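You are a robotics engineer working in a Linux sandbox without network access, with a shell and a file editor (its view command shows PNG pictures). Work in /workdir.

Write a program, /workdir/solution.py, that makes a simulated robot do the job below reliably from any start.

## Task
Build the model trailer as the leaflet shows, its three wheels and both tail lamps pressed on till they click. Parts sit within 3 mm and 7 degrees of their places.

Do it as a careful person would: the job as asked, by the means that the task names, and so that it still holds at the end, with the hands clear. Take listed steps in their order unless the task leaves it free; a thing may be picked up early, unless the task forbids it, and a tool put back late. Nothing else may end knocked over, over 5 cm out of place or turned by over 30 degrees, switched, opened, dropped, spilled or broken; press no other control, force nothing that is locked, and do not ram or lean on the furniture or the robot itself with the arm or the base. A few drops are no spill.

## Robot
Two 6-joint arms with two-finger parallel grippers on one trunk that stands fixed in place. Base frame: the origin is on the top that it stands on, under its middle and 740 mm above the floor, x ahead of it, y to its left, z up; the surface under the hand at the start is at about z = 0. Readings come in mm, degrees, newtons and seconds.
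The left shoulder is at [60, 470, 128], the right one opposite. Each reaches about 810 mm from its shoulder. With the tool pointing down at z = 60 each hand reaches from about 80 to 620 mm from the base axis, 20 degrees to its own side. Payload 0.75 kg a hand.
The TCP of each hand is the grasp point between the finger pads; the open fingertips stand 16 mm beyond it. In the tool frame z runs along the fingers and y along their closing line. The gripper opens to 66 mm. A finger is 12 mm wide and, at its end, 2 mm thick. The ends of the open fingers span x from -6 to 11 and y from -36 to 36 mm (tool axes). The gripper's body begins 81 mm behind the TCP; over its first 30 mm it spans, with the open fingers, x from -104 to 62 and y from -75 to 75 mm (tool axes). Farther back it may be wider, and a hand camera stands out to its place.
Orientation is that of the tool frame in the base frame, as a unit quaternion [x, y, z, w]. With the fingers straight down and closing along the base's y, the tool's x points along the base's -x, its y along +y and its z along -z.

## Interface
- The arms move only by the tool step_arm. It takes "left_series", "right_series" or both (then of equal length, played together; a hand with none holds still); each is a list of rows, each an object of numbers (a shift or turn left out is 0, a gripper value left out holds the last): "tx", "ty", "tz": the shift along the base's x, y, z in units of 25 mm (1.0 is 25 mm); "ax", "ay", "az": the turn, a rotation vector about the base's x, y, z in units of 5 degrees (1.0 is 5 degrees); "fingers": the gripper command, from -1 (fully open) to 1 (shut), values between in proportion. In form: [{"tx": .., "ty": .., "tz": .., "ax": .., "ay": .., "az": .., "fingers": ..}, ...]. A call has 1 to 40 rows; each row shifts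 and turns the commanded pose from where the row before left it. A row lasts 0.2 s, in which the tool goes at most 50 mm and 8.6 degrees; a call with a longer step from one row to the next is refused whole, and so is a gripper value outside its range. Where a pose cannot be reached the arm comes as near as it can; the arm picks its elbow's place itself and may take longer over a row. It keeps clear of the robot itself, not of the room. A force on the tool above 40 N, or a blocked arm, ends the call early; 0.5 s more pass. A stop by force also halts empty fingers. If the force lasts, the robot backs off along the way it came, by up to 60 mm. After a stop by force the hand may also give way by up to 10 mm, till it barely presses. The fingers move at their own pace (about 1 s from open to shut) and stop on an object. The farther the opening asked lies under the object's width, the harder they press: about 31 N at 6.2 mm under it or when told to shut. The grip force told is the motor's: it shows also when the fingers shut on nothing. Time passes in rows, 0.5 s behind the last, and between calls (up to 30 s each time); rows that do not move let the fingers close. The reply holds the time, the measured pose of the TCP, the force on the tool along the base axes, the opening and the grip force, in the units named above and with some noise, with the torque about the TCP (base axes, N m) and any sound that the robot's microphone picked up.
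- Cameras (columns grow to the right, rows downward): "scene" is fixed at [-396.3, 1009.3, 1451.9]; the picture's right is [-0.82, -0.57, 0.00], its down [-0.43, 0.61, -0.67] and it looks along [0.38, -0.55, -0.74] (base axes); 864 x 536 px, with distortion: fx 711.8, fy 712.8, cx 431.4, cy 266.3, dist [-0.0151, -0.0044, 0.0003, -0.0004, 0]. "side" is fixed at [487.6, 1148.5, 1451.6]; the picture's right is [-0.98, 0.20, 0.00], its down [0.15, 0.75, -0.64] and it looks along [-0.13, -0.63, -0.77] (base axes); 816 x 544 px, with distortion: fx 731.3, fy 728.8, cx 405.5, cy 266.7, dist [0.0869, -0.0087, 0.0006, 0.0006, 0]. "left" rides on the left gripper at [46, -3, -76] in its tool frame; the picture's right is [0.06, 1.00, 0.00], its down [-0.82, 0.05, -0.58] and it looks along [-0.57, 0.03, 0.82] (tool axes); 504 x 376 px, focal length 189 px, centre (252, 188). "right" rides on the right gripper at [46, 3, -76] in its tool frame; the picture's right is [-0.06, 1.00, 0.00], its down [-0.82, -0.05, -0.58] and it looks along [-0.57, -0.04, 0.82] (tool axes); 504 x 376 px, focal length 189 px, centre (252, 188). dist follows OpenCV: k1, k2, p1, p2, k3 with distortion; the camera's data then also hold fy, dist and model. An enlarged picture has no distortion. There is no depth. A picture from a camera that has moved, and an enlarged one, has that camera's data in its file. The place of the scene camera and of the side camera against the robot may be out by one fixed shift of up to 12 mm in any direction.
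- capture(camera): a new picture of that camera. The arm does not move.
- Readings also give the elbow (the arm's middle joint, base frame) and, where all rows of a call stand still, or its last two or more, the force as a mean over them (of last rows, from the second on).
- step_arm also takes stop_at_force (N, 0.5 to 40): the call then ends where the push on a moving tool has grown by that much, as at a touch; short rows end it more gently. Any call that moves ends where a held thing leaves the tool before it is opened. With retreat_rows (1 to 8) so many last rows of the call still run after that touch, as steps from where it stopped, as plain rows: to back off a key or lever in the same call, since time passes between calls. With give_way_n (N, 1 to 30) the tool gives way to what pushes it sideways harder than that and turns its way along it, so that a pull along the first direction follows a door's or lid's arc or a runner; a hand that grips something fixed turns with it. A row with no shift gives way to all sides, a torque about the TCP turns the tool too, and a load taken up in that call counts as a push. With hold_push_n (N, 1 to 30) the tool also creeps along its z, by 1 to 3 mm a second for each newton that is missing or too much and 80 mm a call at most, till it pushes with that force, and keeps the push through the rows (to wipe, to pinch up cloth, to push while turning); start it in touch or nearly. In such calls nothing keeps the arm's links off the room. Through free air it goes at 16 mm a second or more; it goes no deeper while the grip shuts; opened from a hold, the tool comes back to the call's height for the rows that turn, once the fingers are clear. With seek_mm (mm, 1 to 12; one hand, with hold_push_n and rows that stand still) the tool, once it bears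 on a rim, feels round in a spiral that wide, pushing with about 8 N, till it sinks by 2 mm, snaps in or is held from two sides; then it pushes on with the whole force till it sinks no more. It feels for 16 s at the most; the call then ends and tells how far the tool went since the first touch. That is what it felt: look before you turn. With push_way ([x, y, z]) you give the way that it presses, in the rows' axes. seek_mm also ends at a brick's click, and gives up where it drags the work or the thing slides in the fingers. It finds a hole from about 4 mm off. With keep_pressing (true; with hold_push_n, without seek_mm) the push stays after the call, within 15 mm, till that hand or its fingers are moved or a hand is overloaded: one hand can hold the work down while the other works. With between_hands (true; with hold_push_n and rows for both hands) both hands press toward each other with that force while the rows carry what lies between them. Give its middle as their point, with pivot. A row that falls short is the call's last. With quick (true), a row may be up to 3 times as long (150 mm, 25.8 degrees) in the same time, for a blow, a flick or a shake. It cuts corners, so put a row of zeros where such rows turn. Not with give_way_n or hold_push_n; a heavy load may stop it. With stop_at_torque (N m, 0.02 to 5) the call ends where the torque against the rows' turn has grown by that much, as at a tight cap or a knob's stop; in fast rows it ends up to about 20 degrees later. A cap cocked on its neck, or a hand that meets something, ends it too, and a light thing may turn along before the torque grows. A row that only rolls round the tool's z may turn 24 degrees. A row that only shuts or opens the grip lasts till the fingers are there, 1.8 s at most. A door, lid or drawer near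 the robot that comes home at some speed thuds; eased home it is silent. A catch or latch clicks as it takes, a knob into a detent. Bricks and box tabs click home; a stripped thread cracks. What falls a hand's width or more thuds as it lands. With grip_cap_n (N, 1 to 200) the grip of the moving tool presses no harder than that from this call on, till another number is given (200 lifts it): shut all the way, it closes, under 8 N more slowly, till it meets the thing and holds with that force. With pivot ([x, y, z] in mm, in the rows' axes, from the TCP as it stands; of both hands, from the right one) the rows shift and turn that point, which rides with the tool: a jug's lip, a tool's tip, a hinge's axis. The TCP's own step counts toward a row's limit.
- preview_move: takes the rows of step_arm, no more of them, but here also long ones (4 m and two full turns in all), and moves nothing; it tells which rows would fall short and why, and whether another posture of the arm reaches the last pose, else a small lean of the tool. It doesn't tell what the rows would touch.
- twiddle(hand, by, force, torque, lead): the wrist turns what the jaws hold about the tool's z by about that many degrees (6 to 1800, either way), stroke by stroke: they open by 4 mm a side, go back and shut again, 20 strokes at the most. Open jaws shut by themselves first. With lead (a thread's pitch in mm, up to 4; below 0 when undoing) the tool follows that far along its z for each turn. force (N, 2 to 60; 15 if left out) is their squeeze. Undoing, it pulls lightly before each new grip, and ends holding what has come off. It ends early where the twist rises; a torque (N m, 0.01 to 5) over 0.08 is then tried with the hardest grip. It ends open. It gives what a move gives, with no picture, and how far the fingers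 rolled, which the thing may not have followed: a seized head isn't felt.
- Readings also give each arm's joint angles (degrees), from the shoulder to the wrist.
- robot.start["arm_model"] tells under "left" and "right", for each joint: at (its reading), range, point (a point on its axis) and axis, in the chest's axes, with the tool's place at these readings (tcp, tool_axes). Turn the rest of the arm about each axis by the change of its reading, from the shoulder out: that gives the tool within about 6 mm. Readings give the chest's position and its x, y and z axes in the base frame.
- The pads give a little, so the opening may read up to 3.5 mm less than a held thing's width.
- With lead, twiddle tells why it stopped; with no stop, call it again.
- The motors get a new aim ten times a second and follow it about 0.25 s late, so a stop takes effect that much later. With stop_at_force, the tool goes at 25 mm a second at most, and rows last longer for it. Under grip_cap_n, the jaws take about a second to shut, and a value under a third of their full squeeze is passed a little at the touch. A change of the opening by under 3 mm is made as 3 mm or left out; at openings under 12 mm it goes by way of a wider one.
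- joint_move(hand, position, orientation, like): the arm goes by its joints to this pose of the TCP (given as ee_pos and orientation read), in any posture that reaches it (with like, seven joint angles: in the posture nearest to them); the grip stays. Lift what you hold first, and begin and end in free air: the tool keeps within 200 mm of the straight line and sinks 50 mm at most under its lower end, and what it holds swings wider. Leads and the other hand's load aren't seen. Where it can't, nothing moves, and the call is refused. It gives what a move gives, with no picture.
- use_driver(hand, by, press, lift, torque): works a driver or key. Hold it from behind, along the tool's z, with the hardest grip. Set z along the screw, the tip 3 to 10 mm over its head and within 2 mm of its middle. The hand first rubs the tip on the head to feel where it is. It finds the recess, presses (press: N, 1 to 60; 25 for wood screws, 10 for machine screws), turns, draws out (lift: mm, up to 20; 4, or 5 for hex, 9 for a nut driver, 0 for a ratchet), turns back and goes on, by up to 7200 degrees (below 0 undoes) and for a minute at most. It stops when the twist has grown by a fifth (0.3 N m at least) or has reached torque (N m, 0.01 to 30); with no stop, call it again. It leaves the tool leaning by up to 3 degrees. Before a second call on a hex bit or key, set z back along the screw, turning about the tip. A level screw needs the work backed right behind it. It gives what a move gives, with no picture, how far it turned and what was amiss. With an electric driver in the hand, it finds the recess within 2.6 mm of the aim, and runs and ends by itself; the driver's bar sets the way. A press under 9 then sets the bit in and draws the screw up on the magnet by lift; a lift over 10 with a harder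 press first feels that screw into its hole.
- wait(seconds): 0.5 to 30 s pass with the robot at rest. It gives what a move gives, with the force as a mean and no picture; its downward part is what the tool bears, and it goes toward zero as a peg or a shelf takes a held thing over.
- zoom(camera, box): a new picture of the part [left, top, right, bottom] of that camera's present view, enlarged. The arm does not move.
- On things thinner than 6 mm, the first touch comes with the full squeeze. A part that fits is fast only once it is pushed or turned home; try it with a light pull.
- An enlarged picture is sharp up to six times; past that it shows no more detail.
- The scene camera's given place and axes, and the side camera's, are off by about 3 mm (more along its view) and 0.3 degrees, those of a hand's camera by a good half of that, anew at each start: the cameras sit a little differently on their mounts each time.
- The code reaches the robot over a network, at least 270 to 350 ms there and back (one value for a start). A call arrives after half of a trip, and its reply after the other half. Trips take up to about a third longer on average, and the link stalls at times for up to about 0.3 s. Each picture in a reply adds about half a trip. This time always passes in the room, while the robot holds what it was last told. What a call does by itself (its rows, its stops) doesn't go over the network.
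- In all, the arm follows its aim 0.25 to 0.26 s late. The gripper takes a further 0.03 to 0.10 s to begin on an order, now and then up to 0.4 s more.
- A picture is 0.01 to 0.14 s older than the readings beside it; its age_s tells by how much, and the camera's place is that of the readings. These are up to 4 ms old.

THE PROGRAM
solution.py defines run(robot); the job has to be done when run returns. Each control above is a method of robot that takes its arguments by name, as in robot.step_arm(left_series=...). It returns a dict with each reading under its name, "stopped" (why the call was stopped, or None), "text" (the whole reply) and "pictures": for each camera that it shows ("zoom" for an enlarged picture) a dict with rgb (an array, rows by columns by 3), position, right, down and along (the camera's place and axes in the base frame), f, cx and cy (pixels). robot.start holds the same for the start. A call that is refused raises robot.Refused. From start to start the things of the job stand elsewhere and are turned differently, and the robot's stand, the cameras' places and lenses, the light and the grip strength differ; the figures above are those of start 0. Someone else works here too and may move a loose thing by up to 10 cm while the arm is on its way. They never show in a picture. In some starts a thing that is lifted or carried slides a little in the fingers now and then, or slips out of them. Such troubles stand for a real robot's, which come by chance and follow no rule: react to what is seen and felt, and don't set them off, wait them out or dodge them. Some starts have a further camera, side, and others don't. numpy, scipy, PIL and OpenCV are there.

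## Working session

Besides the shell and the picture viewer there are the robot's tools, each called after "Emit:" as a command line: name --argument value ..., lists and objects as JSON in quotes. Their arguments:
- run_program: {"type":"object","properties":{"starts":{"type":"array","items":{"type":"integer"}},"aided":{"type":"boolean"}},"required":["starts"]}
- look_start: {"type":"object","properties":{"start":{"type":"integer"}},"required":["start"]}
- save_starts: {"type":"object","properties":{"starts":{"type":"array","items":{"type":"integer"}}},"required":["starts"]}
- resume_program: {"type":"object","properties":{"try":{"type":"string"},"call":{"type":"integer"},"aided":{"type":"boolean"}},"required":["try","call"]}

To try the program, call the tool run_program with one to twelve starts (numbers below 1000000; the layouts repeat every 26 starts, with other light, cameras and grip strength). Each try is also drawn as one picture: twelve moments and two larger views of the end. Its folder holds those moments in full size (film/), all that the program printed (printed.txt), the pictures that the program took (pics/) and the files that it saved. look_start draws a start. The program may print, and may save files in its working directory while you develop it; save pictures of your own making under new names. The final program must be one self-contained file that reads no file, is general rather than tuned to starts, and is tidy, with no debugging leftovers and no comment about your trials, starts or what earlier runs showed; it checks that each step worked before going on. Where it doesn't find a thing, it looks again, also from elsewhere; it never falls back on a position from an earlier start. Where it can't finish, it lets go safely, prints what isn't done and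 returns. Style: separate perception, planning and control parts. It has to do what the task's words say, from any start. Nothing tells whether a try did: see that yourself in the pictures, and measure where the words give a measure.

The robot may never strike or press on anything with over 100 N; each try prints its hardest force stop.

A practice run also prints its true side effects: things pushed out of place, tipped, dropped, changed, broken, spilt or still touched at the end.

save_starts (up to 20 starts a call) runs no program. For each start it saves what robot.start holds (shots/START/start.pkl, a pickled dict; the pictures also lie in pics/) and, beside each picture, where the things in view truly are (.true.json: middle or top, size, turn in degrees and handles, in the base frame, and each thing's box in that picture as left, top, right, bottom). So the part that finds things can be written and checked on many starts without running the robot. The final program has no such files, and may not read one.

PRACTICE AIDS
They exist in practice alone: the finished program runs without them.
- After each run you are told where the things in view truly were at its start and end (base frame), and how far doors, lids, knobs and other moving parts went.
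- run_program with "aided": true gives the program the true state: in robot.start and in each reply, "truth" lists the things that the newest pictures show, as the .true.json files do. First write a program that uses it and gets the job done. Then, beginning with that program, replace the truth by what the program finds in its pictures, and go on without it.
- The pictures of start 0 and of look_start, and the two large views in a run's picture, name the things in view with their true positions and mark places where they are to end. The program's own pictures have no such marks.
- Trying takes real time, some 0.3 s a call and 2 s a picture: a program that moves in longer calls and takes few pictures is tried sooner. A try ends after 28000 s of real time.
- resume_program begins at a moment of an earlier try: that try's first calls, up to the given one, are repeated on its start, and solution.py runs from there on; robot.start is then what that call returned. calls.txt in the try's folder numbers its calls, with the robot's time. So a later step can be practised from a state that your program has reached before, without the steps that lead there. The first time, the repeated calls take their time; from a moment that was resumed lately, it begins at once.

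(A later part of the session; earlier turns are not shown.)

```bash
cd /workdir; cat src/25_calib.py src/28_detect.py src/30_eyes.py src/40_control.py
```

```text
# =============================================================================
# Perception: where the hands and their cameras truly are
# =============================================================================

class Calibration:
    """The errors of an arm's readings: the offsets of its joints, and how far its base, its
    fingers and its camera sit off their given places."""

    JOINTS, BASE, TOOL, CAMERA = slice(0, 6), slice(6, 12), slice(12, 15), slice(15, 18)
    SPREAD = np.array([1, 0.6, 0.8, 3, 2, 5] + [2, 2, 2, 0.5, 0.5, 0.01] + [1.2, 1.2, 1] + [0.2, 0.2, 0.1])

    def __init__(self, shoulder, given_mount):
        self.shoulder, self.given_mount = shoulder, given_mount
        self.camera_shift = np.zeros(3)
        self.set(np.zeros(len(self.SPREAD)))

    def set(self, errors):
        self.errors = errors.copy()
        self.base = nudged(shift(*self.shoulder), errors[self.BASE])
        self.mount = nudged(self.given_mount, np.concatenate([self.camera_shift, errors[self.CAMERA]]))

    def tool(self, q):
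        return self.base @ chain(np.zeros(3), q + self.errors[self.JOINTS])[0] @ shift(*self.errors[self.TOOL])

    def joints(self, T):
        flange = inv(self.base) @ T @ shift(*-self.errors[self.TOOL])
        return joints_for(np.zeros(3), flange) - self.errors[self.JOINTS]

    def tool_in(self, view):
        """The true pose of the tool when the hand camera took this view."""
        return self.tool(joints_for(self.shoulder, view.given @ inv(self.given_mount)))

    def fit_fingers(self, finger_views):
        """Finds the camera's place on the hand from (view, opening) pairs of the fingers."""
        views = {side: [view.moved(shift(0, -side * gap / 2) @ self.given_mount, ()) for view, gap in finger_views]
                 for side in FINGERS}
        prior = certainty(3, 0.02)
        T = np.eye(4)
        for reach in (4, 1.5, 1):
            fits = [fit_shape(FINGERS[side], T, views[side], prior, reach) for side in FINGERS]
            total = prior + sum(f.information for f in fits)
            T = nudged(T, np.linalg.solve(total, sum(f.information @ difference(T, f.T) for f in fits)))
        if min(f.support for f in fits) < 0.6:
            return False
        self.camera_shift = -T[:3, 3]
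        self.set(self.errors)
        return True


def calibrate(sightings, chassis):
    """Finds the errors that make all sightings show one level chassis. A sighting holds a
    calibration, a view and the chassis' fit in it. Gives the chassis and each sighting's misfit."""
    calibrations = list(dict.fromkeys(c for c, _, _ in sightings))
    floor = np.diag([0.15] * 3 + [0.03] * 3) ** 2
    weights = [np.linalg.cholesky(np.linalg.inv(np.linalg.inv(f.information) + floor)).T for _, _, f in sightings]
    count = 6 * len(sightings)

    def placed(x):
        return nudged(chassis, np.array([x[0], x[1], 0, 0, 0, x[2]]))

    def misfits(x):
        for c, errors in zip(calibrations, np.split(x[3:], len(calibrations))):
            c.set(errors)
        seen = [w @ difference(placed(x), c.tool_in(view) @ c.mount @ inv(view.T) @ f.T)
                for w, (c, view, f) in zip(weights, sightings)]
        return np.concatenate(seen + [c.errors / c.SPREAD for c in calibrations])

    x = np.concatenate([np.zeros(3)] + [c.errors for c in calibrations])
    for robust in (1e3, 4, 2):
        now = misfits(x)
        slopes = np.array([(misfits(x + step) - now) / 1e-3 for step in 1e-3 * np.eye(len(x))])
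        trust = np.ones(len(now))
        trust[:count] = 1 / (1 + (now[:count] / robust) ** 2)
        x = x - np.linalg.solve(slopes * trust @ slopes.T, slopes * trust @ now)
    return placed(x), np.linalg.norm(misfits(x)[:count].reshape(-1, 6), axis=1)


# =============================================================================
# Perception: telling the parts in a picture
# =============================================================================

# The heights of the table, of a tray and of the battens on it.
LEVELS = np.array([0., 6., 14.])


def colour_mask(view, colour):
    """The pixels of this colour, judged against the grey of the table."""
    red, green, blue = cv2.split(np.log(view.smooth + 8))
    chroma = red - (green + blue) / 2 + 0.866j * (green - blue)
    light = np.exp((red + green + blue) / 3)
    bright = np.percentile(light[::4, ::4], 85)
    grey = chroma[(np.abs(chroma - 0.1) < 0.2) & (light > 0.6 * bright)]
    if len(grey) > 0.03 * light.size:
        view.cast[0] = np.median(grey.real) + 1j * np.median(grey.imag)
    chroma = chroma - view.cast[0]
    values = np.angle(chroma, deg=True), np.abs(chroma), light / bright
    return np.all([(lo <= v) & (v <= hi) for v, (lo, hi) in zip(values, colour)], axis=0).astype(np.uint8)


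def blob_places(kind, view):
    """The places of the patches that have a part's colour and about its size."""
    mask = cv2.morphologyEx(colour_mask(view, kind.colour), cv2.MORPH_OPEN, np.ones((3, 3), np.uint8))
    _, _, stats, centres = cv2.connectedComponentsWithStats(mask)
    places = []
    for (_, _, width, height, area), centre in zip(stats[1:], centres[1:]):
        place = view.on_level(centre, 4 + apply(kind.rests[0], kind.middle)[2])
        size = kind.radius * view.scale(place)
        if 0.25 < area / size ** 2 < 4 and max(width, height) < 3 * size:
            places.append((place, None))
    return places


def outline_places(kind, view, most=4, cell=1.5):
    """The places and yaws at which the picture, seen from straight above, has a part's outline."""
    corners = view.on_level([(0, 0), (view.width, 0), (0, view.height), (view.width, view.height)], 0)[:, :2]
    lo, hi = np.maximum(corners.min(0), (0, -620)), np.minimum(corners.max(0), (620, 620))
    cells = np.stack(np.meshgrid(*(np.arange(a, b, cell) for a, b in zip(lo, hi)), 0), -1)[:, :, 0]
    pad = int(kind.radius / cell) + 2
    found = []
    for rest in kind.rests:
        rest = shift(*-apply(rest, kind.middle)[:2]) @ rest
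        rows, points, out, _ = kind.shape.outline(apply(inv(rest), 1e4 * Z))
        points, out, weights = apply(rest, points), out @ rest[:3, :3].T, kind.shape.edges[rows, 14]
        keep = (np.arange(len(rows)) % (len(rows) // 120 + 1) == 0) | (weights > 1)
        height = LEVELS[1] + np.median(points[:, 2])
        pixels = view.project(cells + height * Z)
        maps = edge_maps(sample(view.smooth, pixels), 1.5)[0] * view.shows(pixels)
        maps = np.pad(maps, ((0, 0), (pad, pad), (pad, pad)))
        best, yaws = np.zeros((2, *cells.shape[:2]), np.float32)
        for yaw in np.arange(0, 180, 2.):
            R = rot_z(yaw)[:2, :3]
            total = np.zeros_like(best)
            for (x, y), k, w in zip(np.round(points[keep] @ R.T / cell).astype(int) + pad,
                                    direction_bins(out[keep] @ R.T), weights[keep] / weights[keep].sum()):
                total += np.float32(w) * maps[k, y:y + best.shape[0], x:x + best.shape[1]]
            yaws[total > best] = yaw
            best = np.maximum(best, total)
        best *= sample(cv2.dilate(colour_mask(view, kind.colour), None), pixels)
        peaks = (best == cv2.dilate(best, np.ones((25, 25), np.uint8))) & (best > 0.08)
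        found += [(best[y, x], cells[y, x] + height * Z, rot_z(yaws[y, x]) @ rest) for y, x in np.argwhere(peaks)]
    return [(place, lie) for _, place, lie in sorted(found, key=lambda f: -f[0])[:most]]


def likeness(kind, fit):
    """From 0 to 1, how well edges and colour bear out a fit."""
    inside, outside = [], []
    for o in fit.outlines:
        pixels, normals = o.pixels(fit.T)
        step = normals * max(1.5, o.view.scale(fit.T[:3, 3]))
        mask = colour_mask(o.view, kind.colour)
        inner, outer = (sample(mask, (pixels + k * step)[None])[0] for k in (-1, 1.5))
        clear = ~kind.shape.hides(apply(inv(fit.T), o.view.T[:3, 3]), o.places + 1.5 * o.out, slack=-200)
        inside += list(inner[clear])
        outside += list(outer[clear])
    if not inside:
        return 0.
    spill = 0 if kind.plain else max(0, np.mean(outside) - 0.15)
    return fit.support * min(1, np.mean(inside) + 0.3) * (1 - spill)


def fit_resting(kind, start, views, reach=3., screens=()):
    """Fits a part that lies on the table or a tray, or that leans on something."""
    fit = fit_shape(kind.shape, start, views, certainty((20, 20, 4), (0.05, 0.05, 20)), reach, screens)
    bottom = apply(fit.T, kind.points)[:, 2].min()
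    lift = LEVELS[np.abs(LEVELS - bottom).argmin()] - bottom
    sight = apply(fit.T, kind.middle) - views[0].T[:3, 3]
    flat = fit_shape(kind.shape, shift(*sight * lift / sight[2]) @ fit.T, views,
                     certainty((20, 20, 0.4), (0.05, 0.05, 20)), 1, screens)
    if flat.support > 0.9:
        return flat
    leaning = fit_shape(kind.shape, fit.T, views, certainty((20, 20, 3), (6, 6, 20)), 3, screens)
    return leaning if leaning.support > flat.support + 0.1 else flat


def identify(kind, view, place, lie=None, reach=10., screens=()):
    """The best fit of a part whose middle is near a place, lying about so or else in any way."""
    step = min(15, 2 / kind.radius / RAD)
    if lie is None:
        lies = [rot_z(yaw) @ rest for rest in kind.rests
                for yaw in np.arange(0, 360 if abs(rest[2, 2]) < 0.5 else 1 if kind.round else 180, step)]
    else:
        lies = [rot_z(yaw) @ lie for yaw in step * np.arange(-2, 3)]
    poses = []
    for T in lies:
        middle = apply(T, kind.middle)
        height = 4 + middle[2] - apply(T, kind.points)[:, 2].min()
        sight = place - view.T[:3, 3]
        spot = place + (sight * (height - place[2]) / sight[2] if lie is None else 0)
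        poses.append(shift(*(spot - middle)[:2], height - middle[2]) @ T)
    found = search_shape(kind.shape, poses, view, grid(reach, 1.5), max(1.5, 1.5 * view.scale(place)), screens, 40, 150)
    starts = []
    for _, T in found:
        if len(starts) < 5 and all(norm(difference(T, U)[3:]) > 2.5 * step for U in starts):
            starts.append(T)
    fits = [fit_resting(kind, T, [view], 3, screens) for T in starts]
    return max(((likeness(kind, f), f) for f in fits), key=lambda f: f[0], default=(0., Fit(poses[0])))


# =============================================================================
# Perception: looking for the chassis and the parts with the hand cameras
# =============================================================================

def hand_screens(tool, gap):
    """The parts of a hand that may stand between a camera and a thing."""
    return [(FINGERS[side], tool @ shift(0, side * gap / 2), 1.2) for side in FINGERS] + [(HAND, tool, 2)]


def look(arm, points, margin=8.):
    """An enlarged picture of the hand camera that holds these points, with a margin in pixels."""
    camera = arm.lens.moved(arm.tool @ arm.calibration.mount)
    size = np.array([camera.width, camera.height], float)
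    pixels = np.clip(camera.project(points), 0, size)
    half = size * np.clip(((np.ptp(pixels, axis=0) + 2 * margin) / size).max(), 1 / 6, 1) / 2
    middle = np.clip((pixels.min(0) + pixels.max(0)) / 2, half, size - half)
    box = np.round(np.concatenate([middle - half, middle + half])).tolist()
    view = View(arm.rig.call("zoom", camera=arm.name, box=box)["pictures"]["zoom"])
    arm.q = joints_for(arm.shoulder, view.given @ inv(arm.calibration.given_mount))
    screens = hand_screens(arm.tool, arm.gap) + hand_screens(arm.other.tool, arm.other.gap)
    return view.moved(arm.tool @ arm.calibration.mount, screens)


def search_chassis(trailer, view, centre, reach, yaws, prior):
    """The best fit of the chassis, with its middle within reach of centre, at one of these yaws."""
    poses = [shift(*centre[:2]) @ rot_z(yaw) @ shift(57) for yaw in yaws]
    scale = view.f / norm(view.T[:3, 3] - (*centre[:2], DECK))
    found = search_shape(trailer, poses, view, grid(reach, 5), max(1.5, 3.5 * scale), best=6)
    return max((fit_shape(trailer, T, [view], prior, 6) for _, T in found), key=lambda f: f.support, default=Fit(poses[0]))


# =============================================================================
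# Control: moving soft arms with friction to where they should be
# =============================================================================

OPEN = 66.
SOFTNESS = np.array([0.3, 0.17, 0.15, 0.8, 0.7, 2.])
FRICTION = np.array([0.28, 0.27, 0.33, 0.15, 0.12, 0.42])
FRICTION_PER_LOAD = 0.07


class Trouble(Exception):
    """A step did not work out as it should."""


class Rig:
    """The link to the robot; every reply brings both arms up to date."""

    def __init__(self, robot):
        self.robot = robot
        self.left, self.right = self.arms = Arm(self, "left", 1), Arm(self, "right", -1)
        self.left.other, self.right.other = self.right, self.left
        self.clicks = 0

    def call(self, tool, **arguments):
        try:
            reply = getattr(self.robot, tool)(**arguments)
        except self.robot.Refused as refusal:
            raise Trouble(f"{tool} was refused: {refusal}") from refusal
        if "left_ee_pos" in reply:
            for arm in self.arms:
                arm.note(reply)
        self.clicks += "click" in reply["text"].lower()
        return reply


class Arm:
    """One arm. q holds the joint angles as read and aim those last commanded; poses are true ones,
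    as far as the calibration knows the errors of the readings."""

    def __init__(self, rig, name, side):
        self.rig, self.name, self.side = rig, name, side
        self.other = self.held = None
        self.shoulder = np.array([60., 470. * side, 128.])
        self.note(rig.robot.start)
        self.aim = self.q
        self.trim = np.zeros((2, 6))
        self.lens = View(rig.robot.start["pictures"][name])
        self.calibration = Calibration(self.shoulder, inv(chain(self.shoulder, self.q)[0]) @ self.lens.given)

    def note(self, reply):
        def reading(what):
            return np.array(reply[f"{self.name}_{what}"], float)

        read = pose(Rotation.from_quat(reading("orientation")).as_matrix(), reading("ee_pos"))
        self.q = joints_for(self.shoulder, read)
        self.gap = float(reading("finger_gap"))
        self.force = reading("contact_force")

    @property
    def tool(self):
        return self.calibration.tool(self.q)

    def joints(self, T):
        return self.calibration.joints(T)

    def command(self, q, way, force=np.zeros(3)):
        """The aim that brings the joints to q when they move this way (-1 to 1 each)."""
        weight, push = joint_loads(self.shoulder, q, force)
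        band = FRICTION + FRICTION_PER_LOAD * np.abs(weight - push)
        trim = self.trim[0] * (1 - way) / 2 + self.trim[1] * (1 + way) / 2
        return q + SOFTNESS * (push - weight) + way * band + trim

    def play(self, aims, gap=None, **options):
        """Takes the aim through these joint angles; tells why the robot stopped, if it did."""
        rows, reached = [], []
        last, before = self.aim, chain(self.shoulder, self.aim)[0]
        for aim in aims:
            step = difference(before, chain(self.shoulder, aim)[0])
            count = int(max(norm(step[:3]) / 45, norm(step[3:]) / 8)) + 1
            for q in np.linspace(last, aim, count + 1)[1:]:
                after = chain(self.shoulder, q)[0]
                step = np.round(difference(before, after) / np.repeat([25, 5], 3), 6)
                rows.append(dict(zip(("tx", "ty", "tz", "ax", "ay", "az"), step.tolist())))
                reached.append(q)
                before = after
            last = aim
        if gap is not None:
            rows[0]["fingers"] = float(np.clip(1 - 2 * gap / OPEN, -1, 1))
        for k in range(0, len(rows), 40):
            stopped = self.rig.call("step_arm", **{f"{self.name}_series": rows[k:k + 40]}, **options)["stopped"]
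            if stopped:
                self.aim = self.command(self.q, np.zeros(6))
                return stopped
            self.aim = reached[k:k + 40][-1]
        return None

    def follow(self, path, gap=None, rest=1, **options):
        """Moves through a list of joint angles, and rests there for some rows."""
        ways = np.clip(np.diff([self.q] + list(path), axis=0) / 0.02, -1, 1)
        aims = [self.command(q, way) for q, way in zip(path, ways)]
        start = self.q
        stopped = self.play(aims + aims[-1:] * rest, gap, **options)
        record(self.name, start, path, ways, self.aim, self.q, stopped, options)
        return stopped

    def line(self, *goals, step=10., **options):
        """Moves the tool straight from pose to pose, by so many mm a row."""
        path = []
        for start, goal in zip((self.tool, *goals), goals):
            way = difference(start, goal)
            count = int(max(norm(way[:3]) / step, norm(way[3:]) / 6)) + 1
            shares = [min(0.5 / count, 1.5 / (norm(way) + 1e-6))] + list(np.arange(1, count + 1) / count)
            path += [self.joints(nudged(start, way * share)) for share in shares]
        return self.follow(path, **options)

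    def set_aim(self, aim):
        T = chain(self.shoulder, aim)[0]
        self.rig.call("joint_move", hand=self.name, position=T[:3, 3].tolist(),
                      orientation=Rotation.from_matrix(T[:3, :3]).as_quat().tolist())
        self.aim = aim

    def inch(self, goal, learn=True):
        """A small, exact step; the joints that move in it show how their friction is to be trimmed."""
        start, wanted = self.q, self.joints(goal)
        way = np.clip((wanted - start) / 0.03, -1, 1)
        self.set_aim(self.command(wanted, way))
        if learn:
            for row, sign in enumerate((-1, 1)):
                self.trim[row] += 0.4 * np.clip(wanted - self.q, -0.4, 0.4) * (way == sign)
        return difference(self.tool, goal)

    def settle(self, goal, mm=0.5, degrees=0.4, steps=8):
        """Inches the tool to a pose in free air."""
        for _ in range(steps):
            miss = self.inch(goal)
            if norm(miss[:3]) < mm and norm(miss[3:]) < degrees:
                return True
        return False

    def grip(self, gap):
        self.rig.call("step_arm", **{f"{self.name}_series": [{"fingers": float(np.clip(1 - 2 * gap / OPEN, -1, 1))}]})
```

```bash
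cd /workdir; cat src/42_routes.py src/44_grasps.py src/60_job.py
```

```text
# =============================================================================
# Planning: clear ways for the hands
# =============================================================================

DOWN = np.diag([-1., 1, -1, 1])
LOOSE_TOP = 60.


def room_shape():
    """What stands on the table besides the job: the trunk, the arms' bases and the leaflet's stand."""
    s = Shape()
    s.drum(48, 0, 1000)
    for side in (1, -1):
        s.drum(75, 0, 170, shift(60, 470 * side))
        s.drum(110, 0, 25, shift(60, 470 * side))
    s.solid([unit((1, 0, -0.4)), Y, Z], [(475, FAR), (-280, 230), (0, 340)])
    return s


ROOM = room_shape()


def lattice(*ticks):
    return np.array(list(itertools.product(*ticks)), float)


HAND_POINTS = np.vstack([lattice((-25, 25), (-75, -40, 0, 40, 75), (-81, -111)),
                         lattice((-104, -65), (-30, 0, 30), (-85, -140)),
                         lattice((62,), (-15, 15), (-70, -111)),
                         lattice((-35, 35), (-35, 35), (-150, -190, -230))])


def finger_points(gap, backs=(0, 3, 7, 12, 18, 25, 33, 42, 52, 62)):
    corners = np.array([finger_corners(back) for back in backs])
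    points = np.concatenate([corners + share * (corners[:, ::-1] - corners) for share in (0, 0.2, 0.4)])
    points = points.reshape(-1, 3) + Y * gap / 2
    return np.vstack([points, points * (1, -1, 1)])


def hand_points(gap):
    return np.vstack([HAND_POINTS, finger_points(gap, (0, 30, 60))[::3]])


def within_reach(arm, T, reach=594.):
    """T, drawn toward the shoulder as far as the arm's length asks."""
    wrist = apply(T, -LINKS[5][:3, 3]) - arm.shoulder
    excess = norm(wrist[:2]) - np.sqrt(max(reach ** 2 - wrist[2] ** 2, 0))
    return shift(*-max(excess, 0) * unit(wrist[:2])) @ T


def elbow_room(arm, T, load=()):
    """How far the hand at T, with these points of its load, is from the room and the other hand."""
    points = apply(T, np.vstack([hand_points(arm.gap), *load]))
    others = apply(arm.other.tool, hand_points(arm.other.gap))
    return min(ROOM.clearance(points).min(), cdist(points, others).min() - 15)


def viewpoint(arm, target, bearing, slant, distance, roll=0., offset=20.):
    """The tool pose whose camera sees a target at offset degrees from the fingers' direction. It
    looks slant degrees off the vertical and bearing degrees off the line from the shoulder."""
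    line = np.asarray(target, float) - arm.shoulder
    sight = rot_z(np.arctan2(line[1], line[0]) / RAD + bearing) @ rot_y(-slant) @ DOWN @ rot_z(roll)
    return shift(*target) @ sight @ shift(z=-distance) @ rot_y(offset) @ shift(*-arm.calibration.mount[:3, 3])


def route(arm, goal, floor, load=()):
    """Joint angles that lead to a pose: up till everything is above floor, across, and down."""
    points = np.vstack([hand_points(OPEN), *load])

    def raised(T, height):
        return within_reach(arm, shift(z=max(0, height - apply(T, points)[:, 2].min())) @ T)

    def rise(T, height):
        lift = raised(T, height)[2, 3] - T[2, 3]
        return [arm.joints(within_reach(arm, shift(z=z) @ T)) for z in np.linspace(0, lift, int(lift / 20 + 1.99))[1:]]

    def sweep(a, b, height):
        count = int((np.abs(b - a) / (4, 4, 5, 7, 7, 7)).max()) + 1
        path = []
        for q in np.linspace(a, b, count + 1)[1:]:
            higher = arm.joints(raised(arm.calibration.tool(q), height - 3))
            path.append(q + wrap(higher - q))
        return path

    best = None
    for height, tuck in ((0, 0), (0, 25), (50, 0), (50, 25), (50, 45), (120, 45)):
        up = [arm.q] + rise(arm.tool, floor + height)
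        down = rise(goal, floor + height)[::-1] + [arm.joints(goal)]
        middle = (up[-1] + down[0]) / 2 + np.array([0, -0.8, 1, 0, -0.2, 0]) * tuck
        across = sweep(up[-1], middle, floor + height) + sweep(middle, down[0], floor + height)
        room = [min(elbow_room(arm, arm.calibration.tool(q), load), 15 + 5 * leeway(arm.shoulder, q))
                for q in [up[-1]] + across]
        if best is None or min(room) > best[0]:
            best = min(room), up[1:] + across + down[1:]
        if min(room) >= min(15, room[0], room[-1]) - 1:
            break
    return best[1]


# =============================================================================
# Planning: where the parts go and how to hold them
# =============================================================================

PINCH = np.array([3., 0., 11.])


class Seat:
    """A part's place in the chassis frame; it slides there along its own -z, over this depth."""

    def __init__(self, name, kind, T, depth, clicks=False):
        self.name, self.kind, self.T, self.depth, self.clicks = name, kind, T, depth, clicks
        self.sideways = abs(T[2, 2]) < 0.5


SIDES = (("left", -1), ("right", 1))
LEAFLET = [
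    *[Seat(f"{n} wheel", WHEEL, AXLE @ rot_x(-90 * s) @ shift(z=64), 11, True) for n, s in SIDES],
    *[Seat(f"{n} mudguard", MUDGUARD, shift(8, 64 * s, 45), 10) for n, s in SIDES],
    *[Seat(f"{n} tail lamp", LAMP, shift(89, 36 * s, DECK), 8, True) for n, s in SIDES],
    Seat("tool chest", CHEST, shift(z=DECK), 6),
    *[Seat(f"{n} jerry can", CAN, shift(-99, 30.5 * s, DECK), 10) for n, s in SIDES],
    Seat("gas bottle", BOTTLE, shift(-99, 0, DECK), 10),
    Seat("spare wheel", WHEEL, shift(-144, 0, 57), 11, True),
    *[Seat(f"{n} side board", LONG_BOARD, shift(0, 43 * s, DECK), 32) for n, s in SIDES],
    *[Seat(f"{n} end board", SHORT_BOARD, shift(75 * s, 0, DECK) @ rot_z(90), 32) for n, s in (("front", -1), ("rear", 1))],
    Seat("roof rack", RACK, shift(z=79), 12),
    Seat("tent case", TENT, shift(z=87), 5),
]


class Part:
    """A part with its pose: on the table, or in the tool frame while it is held."""

    def __init__(self, kind, T):
        self.kind, self.T = kind, T

    @property
    def middle(self):
        return apply(self.T, self.kind.middle)

    @property
    def points(self):
        return apply(self.T, self.kind.points[::len(self.kind.points) // 60 + 1])


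class Grasp:
    """A way to hold a part; T is the tool's pose in the part's frame."""

    def __init__(self, point, closing, approach, width):
        self.point, self.width = np.array(point, float), width
        self.T = pose(np.array([np.cross(closing, approach), closing, approach]).T, point) @ shift(*-PINCH)

    def centred(self, H):
        """A part's pose in the tool frame after the fingers have shut on it."""
        point = apply(H, self.point)
        return shift(*point * (1, 0, 1)) @ aligning(H[:3, :3] @ self.T[:3, 1], Y) @ shift(*-point) @ H


def grasps_of(kind):
    for point, axis, width in kind.grips:
        first, angles = (-X, [0]) if axis[2] else (-Z, np.arange(-180, 180, 7.5))
        for angle, flip in itertools.product(angles, (1, -1)):
            grasp = Grasp(point, flip * axis, turn(axis * angle)[:3, :3] @ first, width)
            if apply(inv(grasp.T), kind.points)[:, 2].min() > -50:
                yield grasp


def hand_room(T, gap, obstacles):
    """How far a hand at T is from obstacles, each a shape with its pose; the body counts as nearer."""
    fingers, room = finger_points(gap), 30.
    for shape, U in obstacles:
        to_shape = inv(U) @ T
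        points = apply(inv(to_shape), shape.edges[:, :3])
        near = (np.abs(points[:, :2]) < (130, 100)).all(1) & (points[:, 2] < TIP + 20)
        if near.any():
            points, rounding = points[near], shape.edges[near, 12]
            points[:, 1] = np.abs(points[:, 1])
            room = min(room, shape.clearance(apply(to_shape, fingers)).min(),
                       (FINGERS[1].clearance(points - Y * gap / 2) - rounding).min(), HAND.clearance(points).min() - 12)
    return room


def ease(arm, T, gap, obstacles, floor, ways):
    """How well a hand can stand at T and move off by each of these shifts; below 0 it cannot."""
    slant = angle_between(T[:3, 2], -Z)
    if slant > 65:
        return -100.
    poses = [T] + [shift(*way) @ T for way in ways]
    margin = min(leeway(arm.shoulder, arm.joints(U)) for U in poses) / 2
    margin = min(margin, 4 * (apply(T, finger_points(gap))[:, 2].min() - floor), apply(T, HAND_POINTS)[:, 2].min() - floor - 15)
    if margin > 0:
        margin = min(margin, min(ROOM.clearance(apply(U, HAND_POINTS)).min() for U in poses) / 3 - 3,
                     hand_room(T, gap, obstacles))
    return margin if margin <= 0 else 10 + min(margin, 3) + 0.1 * min(margin, 8) - (slant / 30) ** 2


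# =============================================================================
# The job
# =============================================================================

WORK_SPOT = np.array([290., 0., DECK])
# Views of the chassis (bearing, slant, distance, roll) that work all joints of an arm.
CALIBRATION_VIEWS = [(0, 42, 370, 0), (0, 25, 250, 0), (0, 15, 250, 90), (0, 5, 250, 155),
                     (35, 45, 290, 0), (-35, 45, 290, 0), (0, 15, 250, -90)]


class Builder:
    def __init__(self, robot):
        self.rig = Rig(robot)
        self.trailer = Shape().add(CHASSIS)
        self.chassis = None
        self.loose = []

    def go(self, arm, goal, gap=None, floor=115.):
        load = [arm.held.points] if arm.held else []
        self.check(arm, arm.follow(route(arm, goal, floor, load), gap))

    @staticmethod
    def check(arm, stopped):
        if stopped:
            raise Trouble(f"the {arm.name} arm stopped: {stopped}")

    def park(self, arm):
        self.go(arm, shift(300, 400 * arm.side, 220) @ DOWN)

    def watch(self, arm, point):
        goal = viewpoint(arm, point, 0, 56, 270, offset=8)
        if norm(difference(arm.tool, goal)) > 25:
            self.go(arm, goal, OPEN, 90)

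    def chassis_points(self):
        return apply(self.chassis, CHASSIS.surface()[::20])

    def measure_fingers(self, arm):
        views = []
        for gap in (OPEN, 20.):
            arm.grip(gap)
            views.append((look(arm, apply(arm.tool, finger_points(OPEN, (0, 10)))), gap))
        arm.grip(OPEN)
        return arm.calibration.fit_fingers(views)

    def sight_chassis(self, arm):
        """Fits of the chassis from the calibration views of one arm."""
        sightings = []
        for bearing, slant, distance, roll in CALIBRATION_VIEWS:
            middle = WORK_SPOT if self.chassis is None else apply(self.chassis, (-30, 0, DECK))
            goal = within_reach(arm, viewpoint(arm, middle, bearing * arm.side, slant, distance, roll * arm.side))
            if leeway(arm.shoulder, arm.joints(goal)) < 0 or elbow_room(arm, goal) < 25:
                continue
            self.go(arm, goal, OPEN)
            loose = certainty(20, 5)
            if self.chassis is None:
                view = look(arm, middle + grid(220, 110))
                fit = search_chassis(self.trailer, view, middle, 160, range(0, 360, 4), loose)
            else:
                view = look(arm, self.chassis_points())
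                fit = fit_shape(self.trailer, self.chassis, [view], loose, 6)
                if fit.support < 0.75:
                    centre = apply(self.chassis, -57 * X)
                    fit = search_chassis(self.trailer, view, centre, 130, yaw_of(self.chassis) + np.arange(-45, 46, 3), loose)
            fit = fit_shape(self.trailer, fit.T, [view], loose, 1.5)
            trace("sight", arm.name, fit.support, fit.count, view=view, items=[(self.trailer, fit.T)])
            if fit.support > 0.72 and fit.count > 100:
                sightings.append((arm.calibration, view, fit))
                self.chassis = calibrate(sightings, level(fit.T))[0]
        return sightings

    def calibrate_arms(self):
        for _ in range(3):
            sightings = []
            for arm in self.rig.arms:
                self.park(arm.other)
                self.park(arm)
                ok = self.measure_fingers(arm)
                trace("fingers", ok, arm.calibration.camera_shift)
                sightings += self.sight_chassis(arm)
            self.chassis, misfits = calibrate(sightings, self.chassis)
            trace("calibrated", misfits, self.chassis[:2, 3], yaw_of(self.chassis), *[a.calibration.errors for a in self.rig.arms])
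            if misfits.max() < 8:
                return

    def held_screens(self):
        return [(a.held.kind.shape, a.tool @ a.held.T, 1.5) for a in self.rig.arms if a.held]

    def track_chassis(self, arm):
        """Finds the chassis anew in a picture of this arm."""
        view = look(arm, self.chassis_points())
        prior = certainty((20, 20, 0.7), (0.15, 0.15, 10))
        fit = fit_shape(self.trailer, self.chassis, [view], prior, 4, self.held_screens())
        if fit.support < 0.75:
            centre = apply(self.chassis, (-57, 0, DECK))
            view = look(arm, centre + grid(220, 110))
            fit = search_chassis(self.trailer, view, centre, 130, yaw_of(self.chassis) + np.arange(-45, 46, 3), prior)
        trace("track", arm.name, fit.support, difference(self.chassis, fit.T), view=view, items=[(self.trailer, fit.T)])
        if fit.support < 0.65:
            raise Trouble("the chassis was not seen")
        self.chassis = level(fit.T)
        return fit.T

    def plan(self, arm, part, seat):
        """The best grasp, with the symmetries of the part where it lies and in its seat."""
        others = [(p.kind.shape, p.T) for p in self.loose if p is not part and norm(p.middle - part.middle) < 220]
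        trailer = [(self.trailer, self.chassis)]
        floor = part.points[:, 2].min()
        plans = []
        for grasp in grasps_of(part.kind):
            def at_seat(S):
                T = self.chassis @ seat.T @ S
                out = T[:3, 2] * (seat.depth + 8)
                return ease(arm, T @ grasp.T, grasp.width + 5, trailer, 0, [out, out + 40 * Z])

            def at_pick(S):
                T = part.T @ S @ grasp.T
                return ease(arm, T, min(OPEN, grasp.width + 10), others + trailer, floor, [-45 * T[:3, 2], 40 * Z])

            a, pick = max((at_pick(S), k) for k, S in enumerate(part.kind.symmetries))
            if a > 0:
                b, place = max((at_seat(S), k) for k, S in enumerate(part.kind.symmetries))
                if b > 0:
                    plans.append((a + b, grasp, part.kind.symmetries[pick], part.kind.symmetries[place]))
        if not plans:
            raise Trouble(f"no grasp takes the {part.kind.name} to its place")
        return max(plans, key=lambda p: p[0])[1:]

    def pick(self, arm, part, grasp):
        self.go(arm, part.T @ grasp.T @ shift(z=-45), OPEN)
        view = look(arm, np.vstack([part.points + 6 * d for d in (X, -X, Y, -Y)]))
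        screens = [(p.kind.shape, p.T, 0.5) for p in self.loose if p is not part and norm(p.middle - part.middle) < 150]
        fit = fit_resting(part.kind, part.T, [view], 3, screens)
        trace("pick", part.kind.name, fit.support, difference(part.T, fit.T), view=view, items=[(part.kind.shape, fit.T)])
        part.T = fit.T
        arm.grip(min(OPEN, grasp.width + 10))
        self.check(arm, arm.line(part.T @ grasp.T @ shift(z=-22)))
        self.check(arm, arm.line(part.T @ grasp.T, step=5))
        before = arm.tool
        arm.grip(0)
        trace("gripped", arm.gap, grasp.width, "miss", difference(before, part.T @ grasp.T), "moved", difference(before, arm.tool))
        if not -5 < arm.gap - grasp.width < 2.5:
            raise Trouble("the grip missed")
        arm.held = Part(part.kind, grasp.centred(inv(arm.tool) @ part.T))
        arm.held.grasp = grasp
        if part in self.loose:
            self.loose.remove(part)
        self.check(arm, arm.line(shift(z=25) @ arm.tool, step=6))

    def gauge(self, arm, seat):
        """Measures the held part against the chassis with both cameras; gives the chassis as this arm sees it."""
        held = arm.held
        points = np.vstack([apply(arm.tool, held.points), apply(self.chassis, seat.T[:3, 3] + grid(35, 35))])
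        views, frames = [], []
        for a, prior, reach in ((arm.other, certainty((5, 5, 0.7), (0.15, 0.15, 3)), 3), (arm, certainty(0.7, 0.2), 1.5)):
            view = look(a, points if a is arm else np.vstack([points, apply(self.chassis, grid(90, 90) + DECK * Z)]))
            fit = fit_shape(self.trailer, self.chassis, [view], prior, reach, self.held_screens())
            frames.append(fit)
            if a is not arm:
                moved = difference(self.chassis, fit.T)
                self.chassis = level(fit.T)
            views.append(view)
        chassis = frames[1].T
        match = chassis @ inv(frames[0].T)
        views[0] = views[0].moved(match @ views[0].T)
        screens = [(self.trailer, chassis, 0.)]
        start = arm.tool @ held.T
        prior = certainty((2, 0.7, 2), (1, 4, 1), arm.tool)
        fit = fit_shape(held.kind.shape, start, views, prior, 2.5, screens)
        mono = fit_shape(held.kind.shape, start, views[1:], prior, 2.5, screens)
        trace("gauge", np.array([f.support for f in frames + [fit]]), "chassis", moved[[0, 1, 5]], "cams", difference(frames[0].T, chassis),
              "\n     inhand", difference(held.T, inv(arm.tool) @ fit.T), "mono", difference(fit.T, mono.T), "off", self.offset(seat, inv(chassis) @ fit.T),
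              views=views, items=[(self.trailer, chassis), (held.kind.shape, fit.T)])
        held.T = inv(arm.tool) @ fit.T
        return chassis

    @staticmethod
    def offset(seat, P):
        """How far a part at P, in the chassis frame, is off its seat, in the seat's axes."""
        return min((difference(np.eye(4), inv(seat.T) @ P @ S) for S in seat.kind.symmetries), key=lambda d: norm(d[3:]))
```

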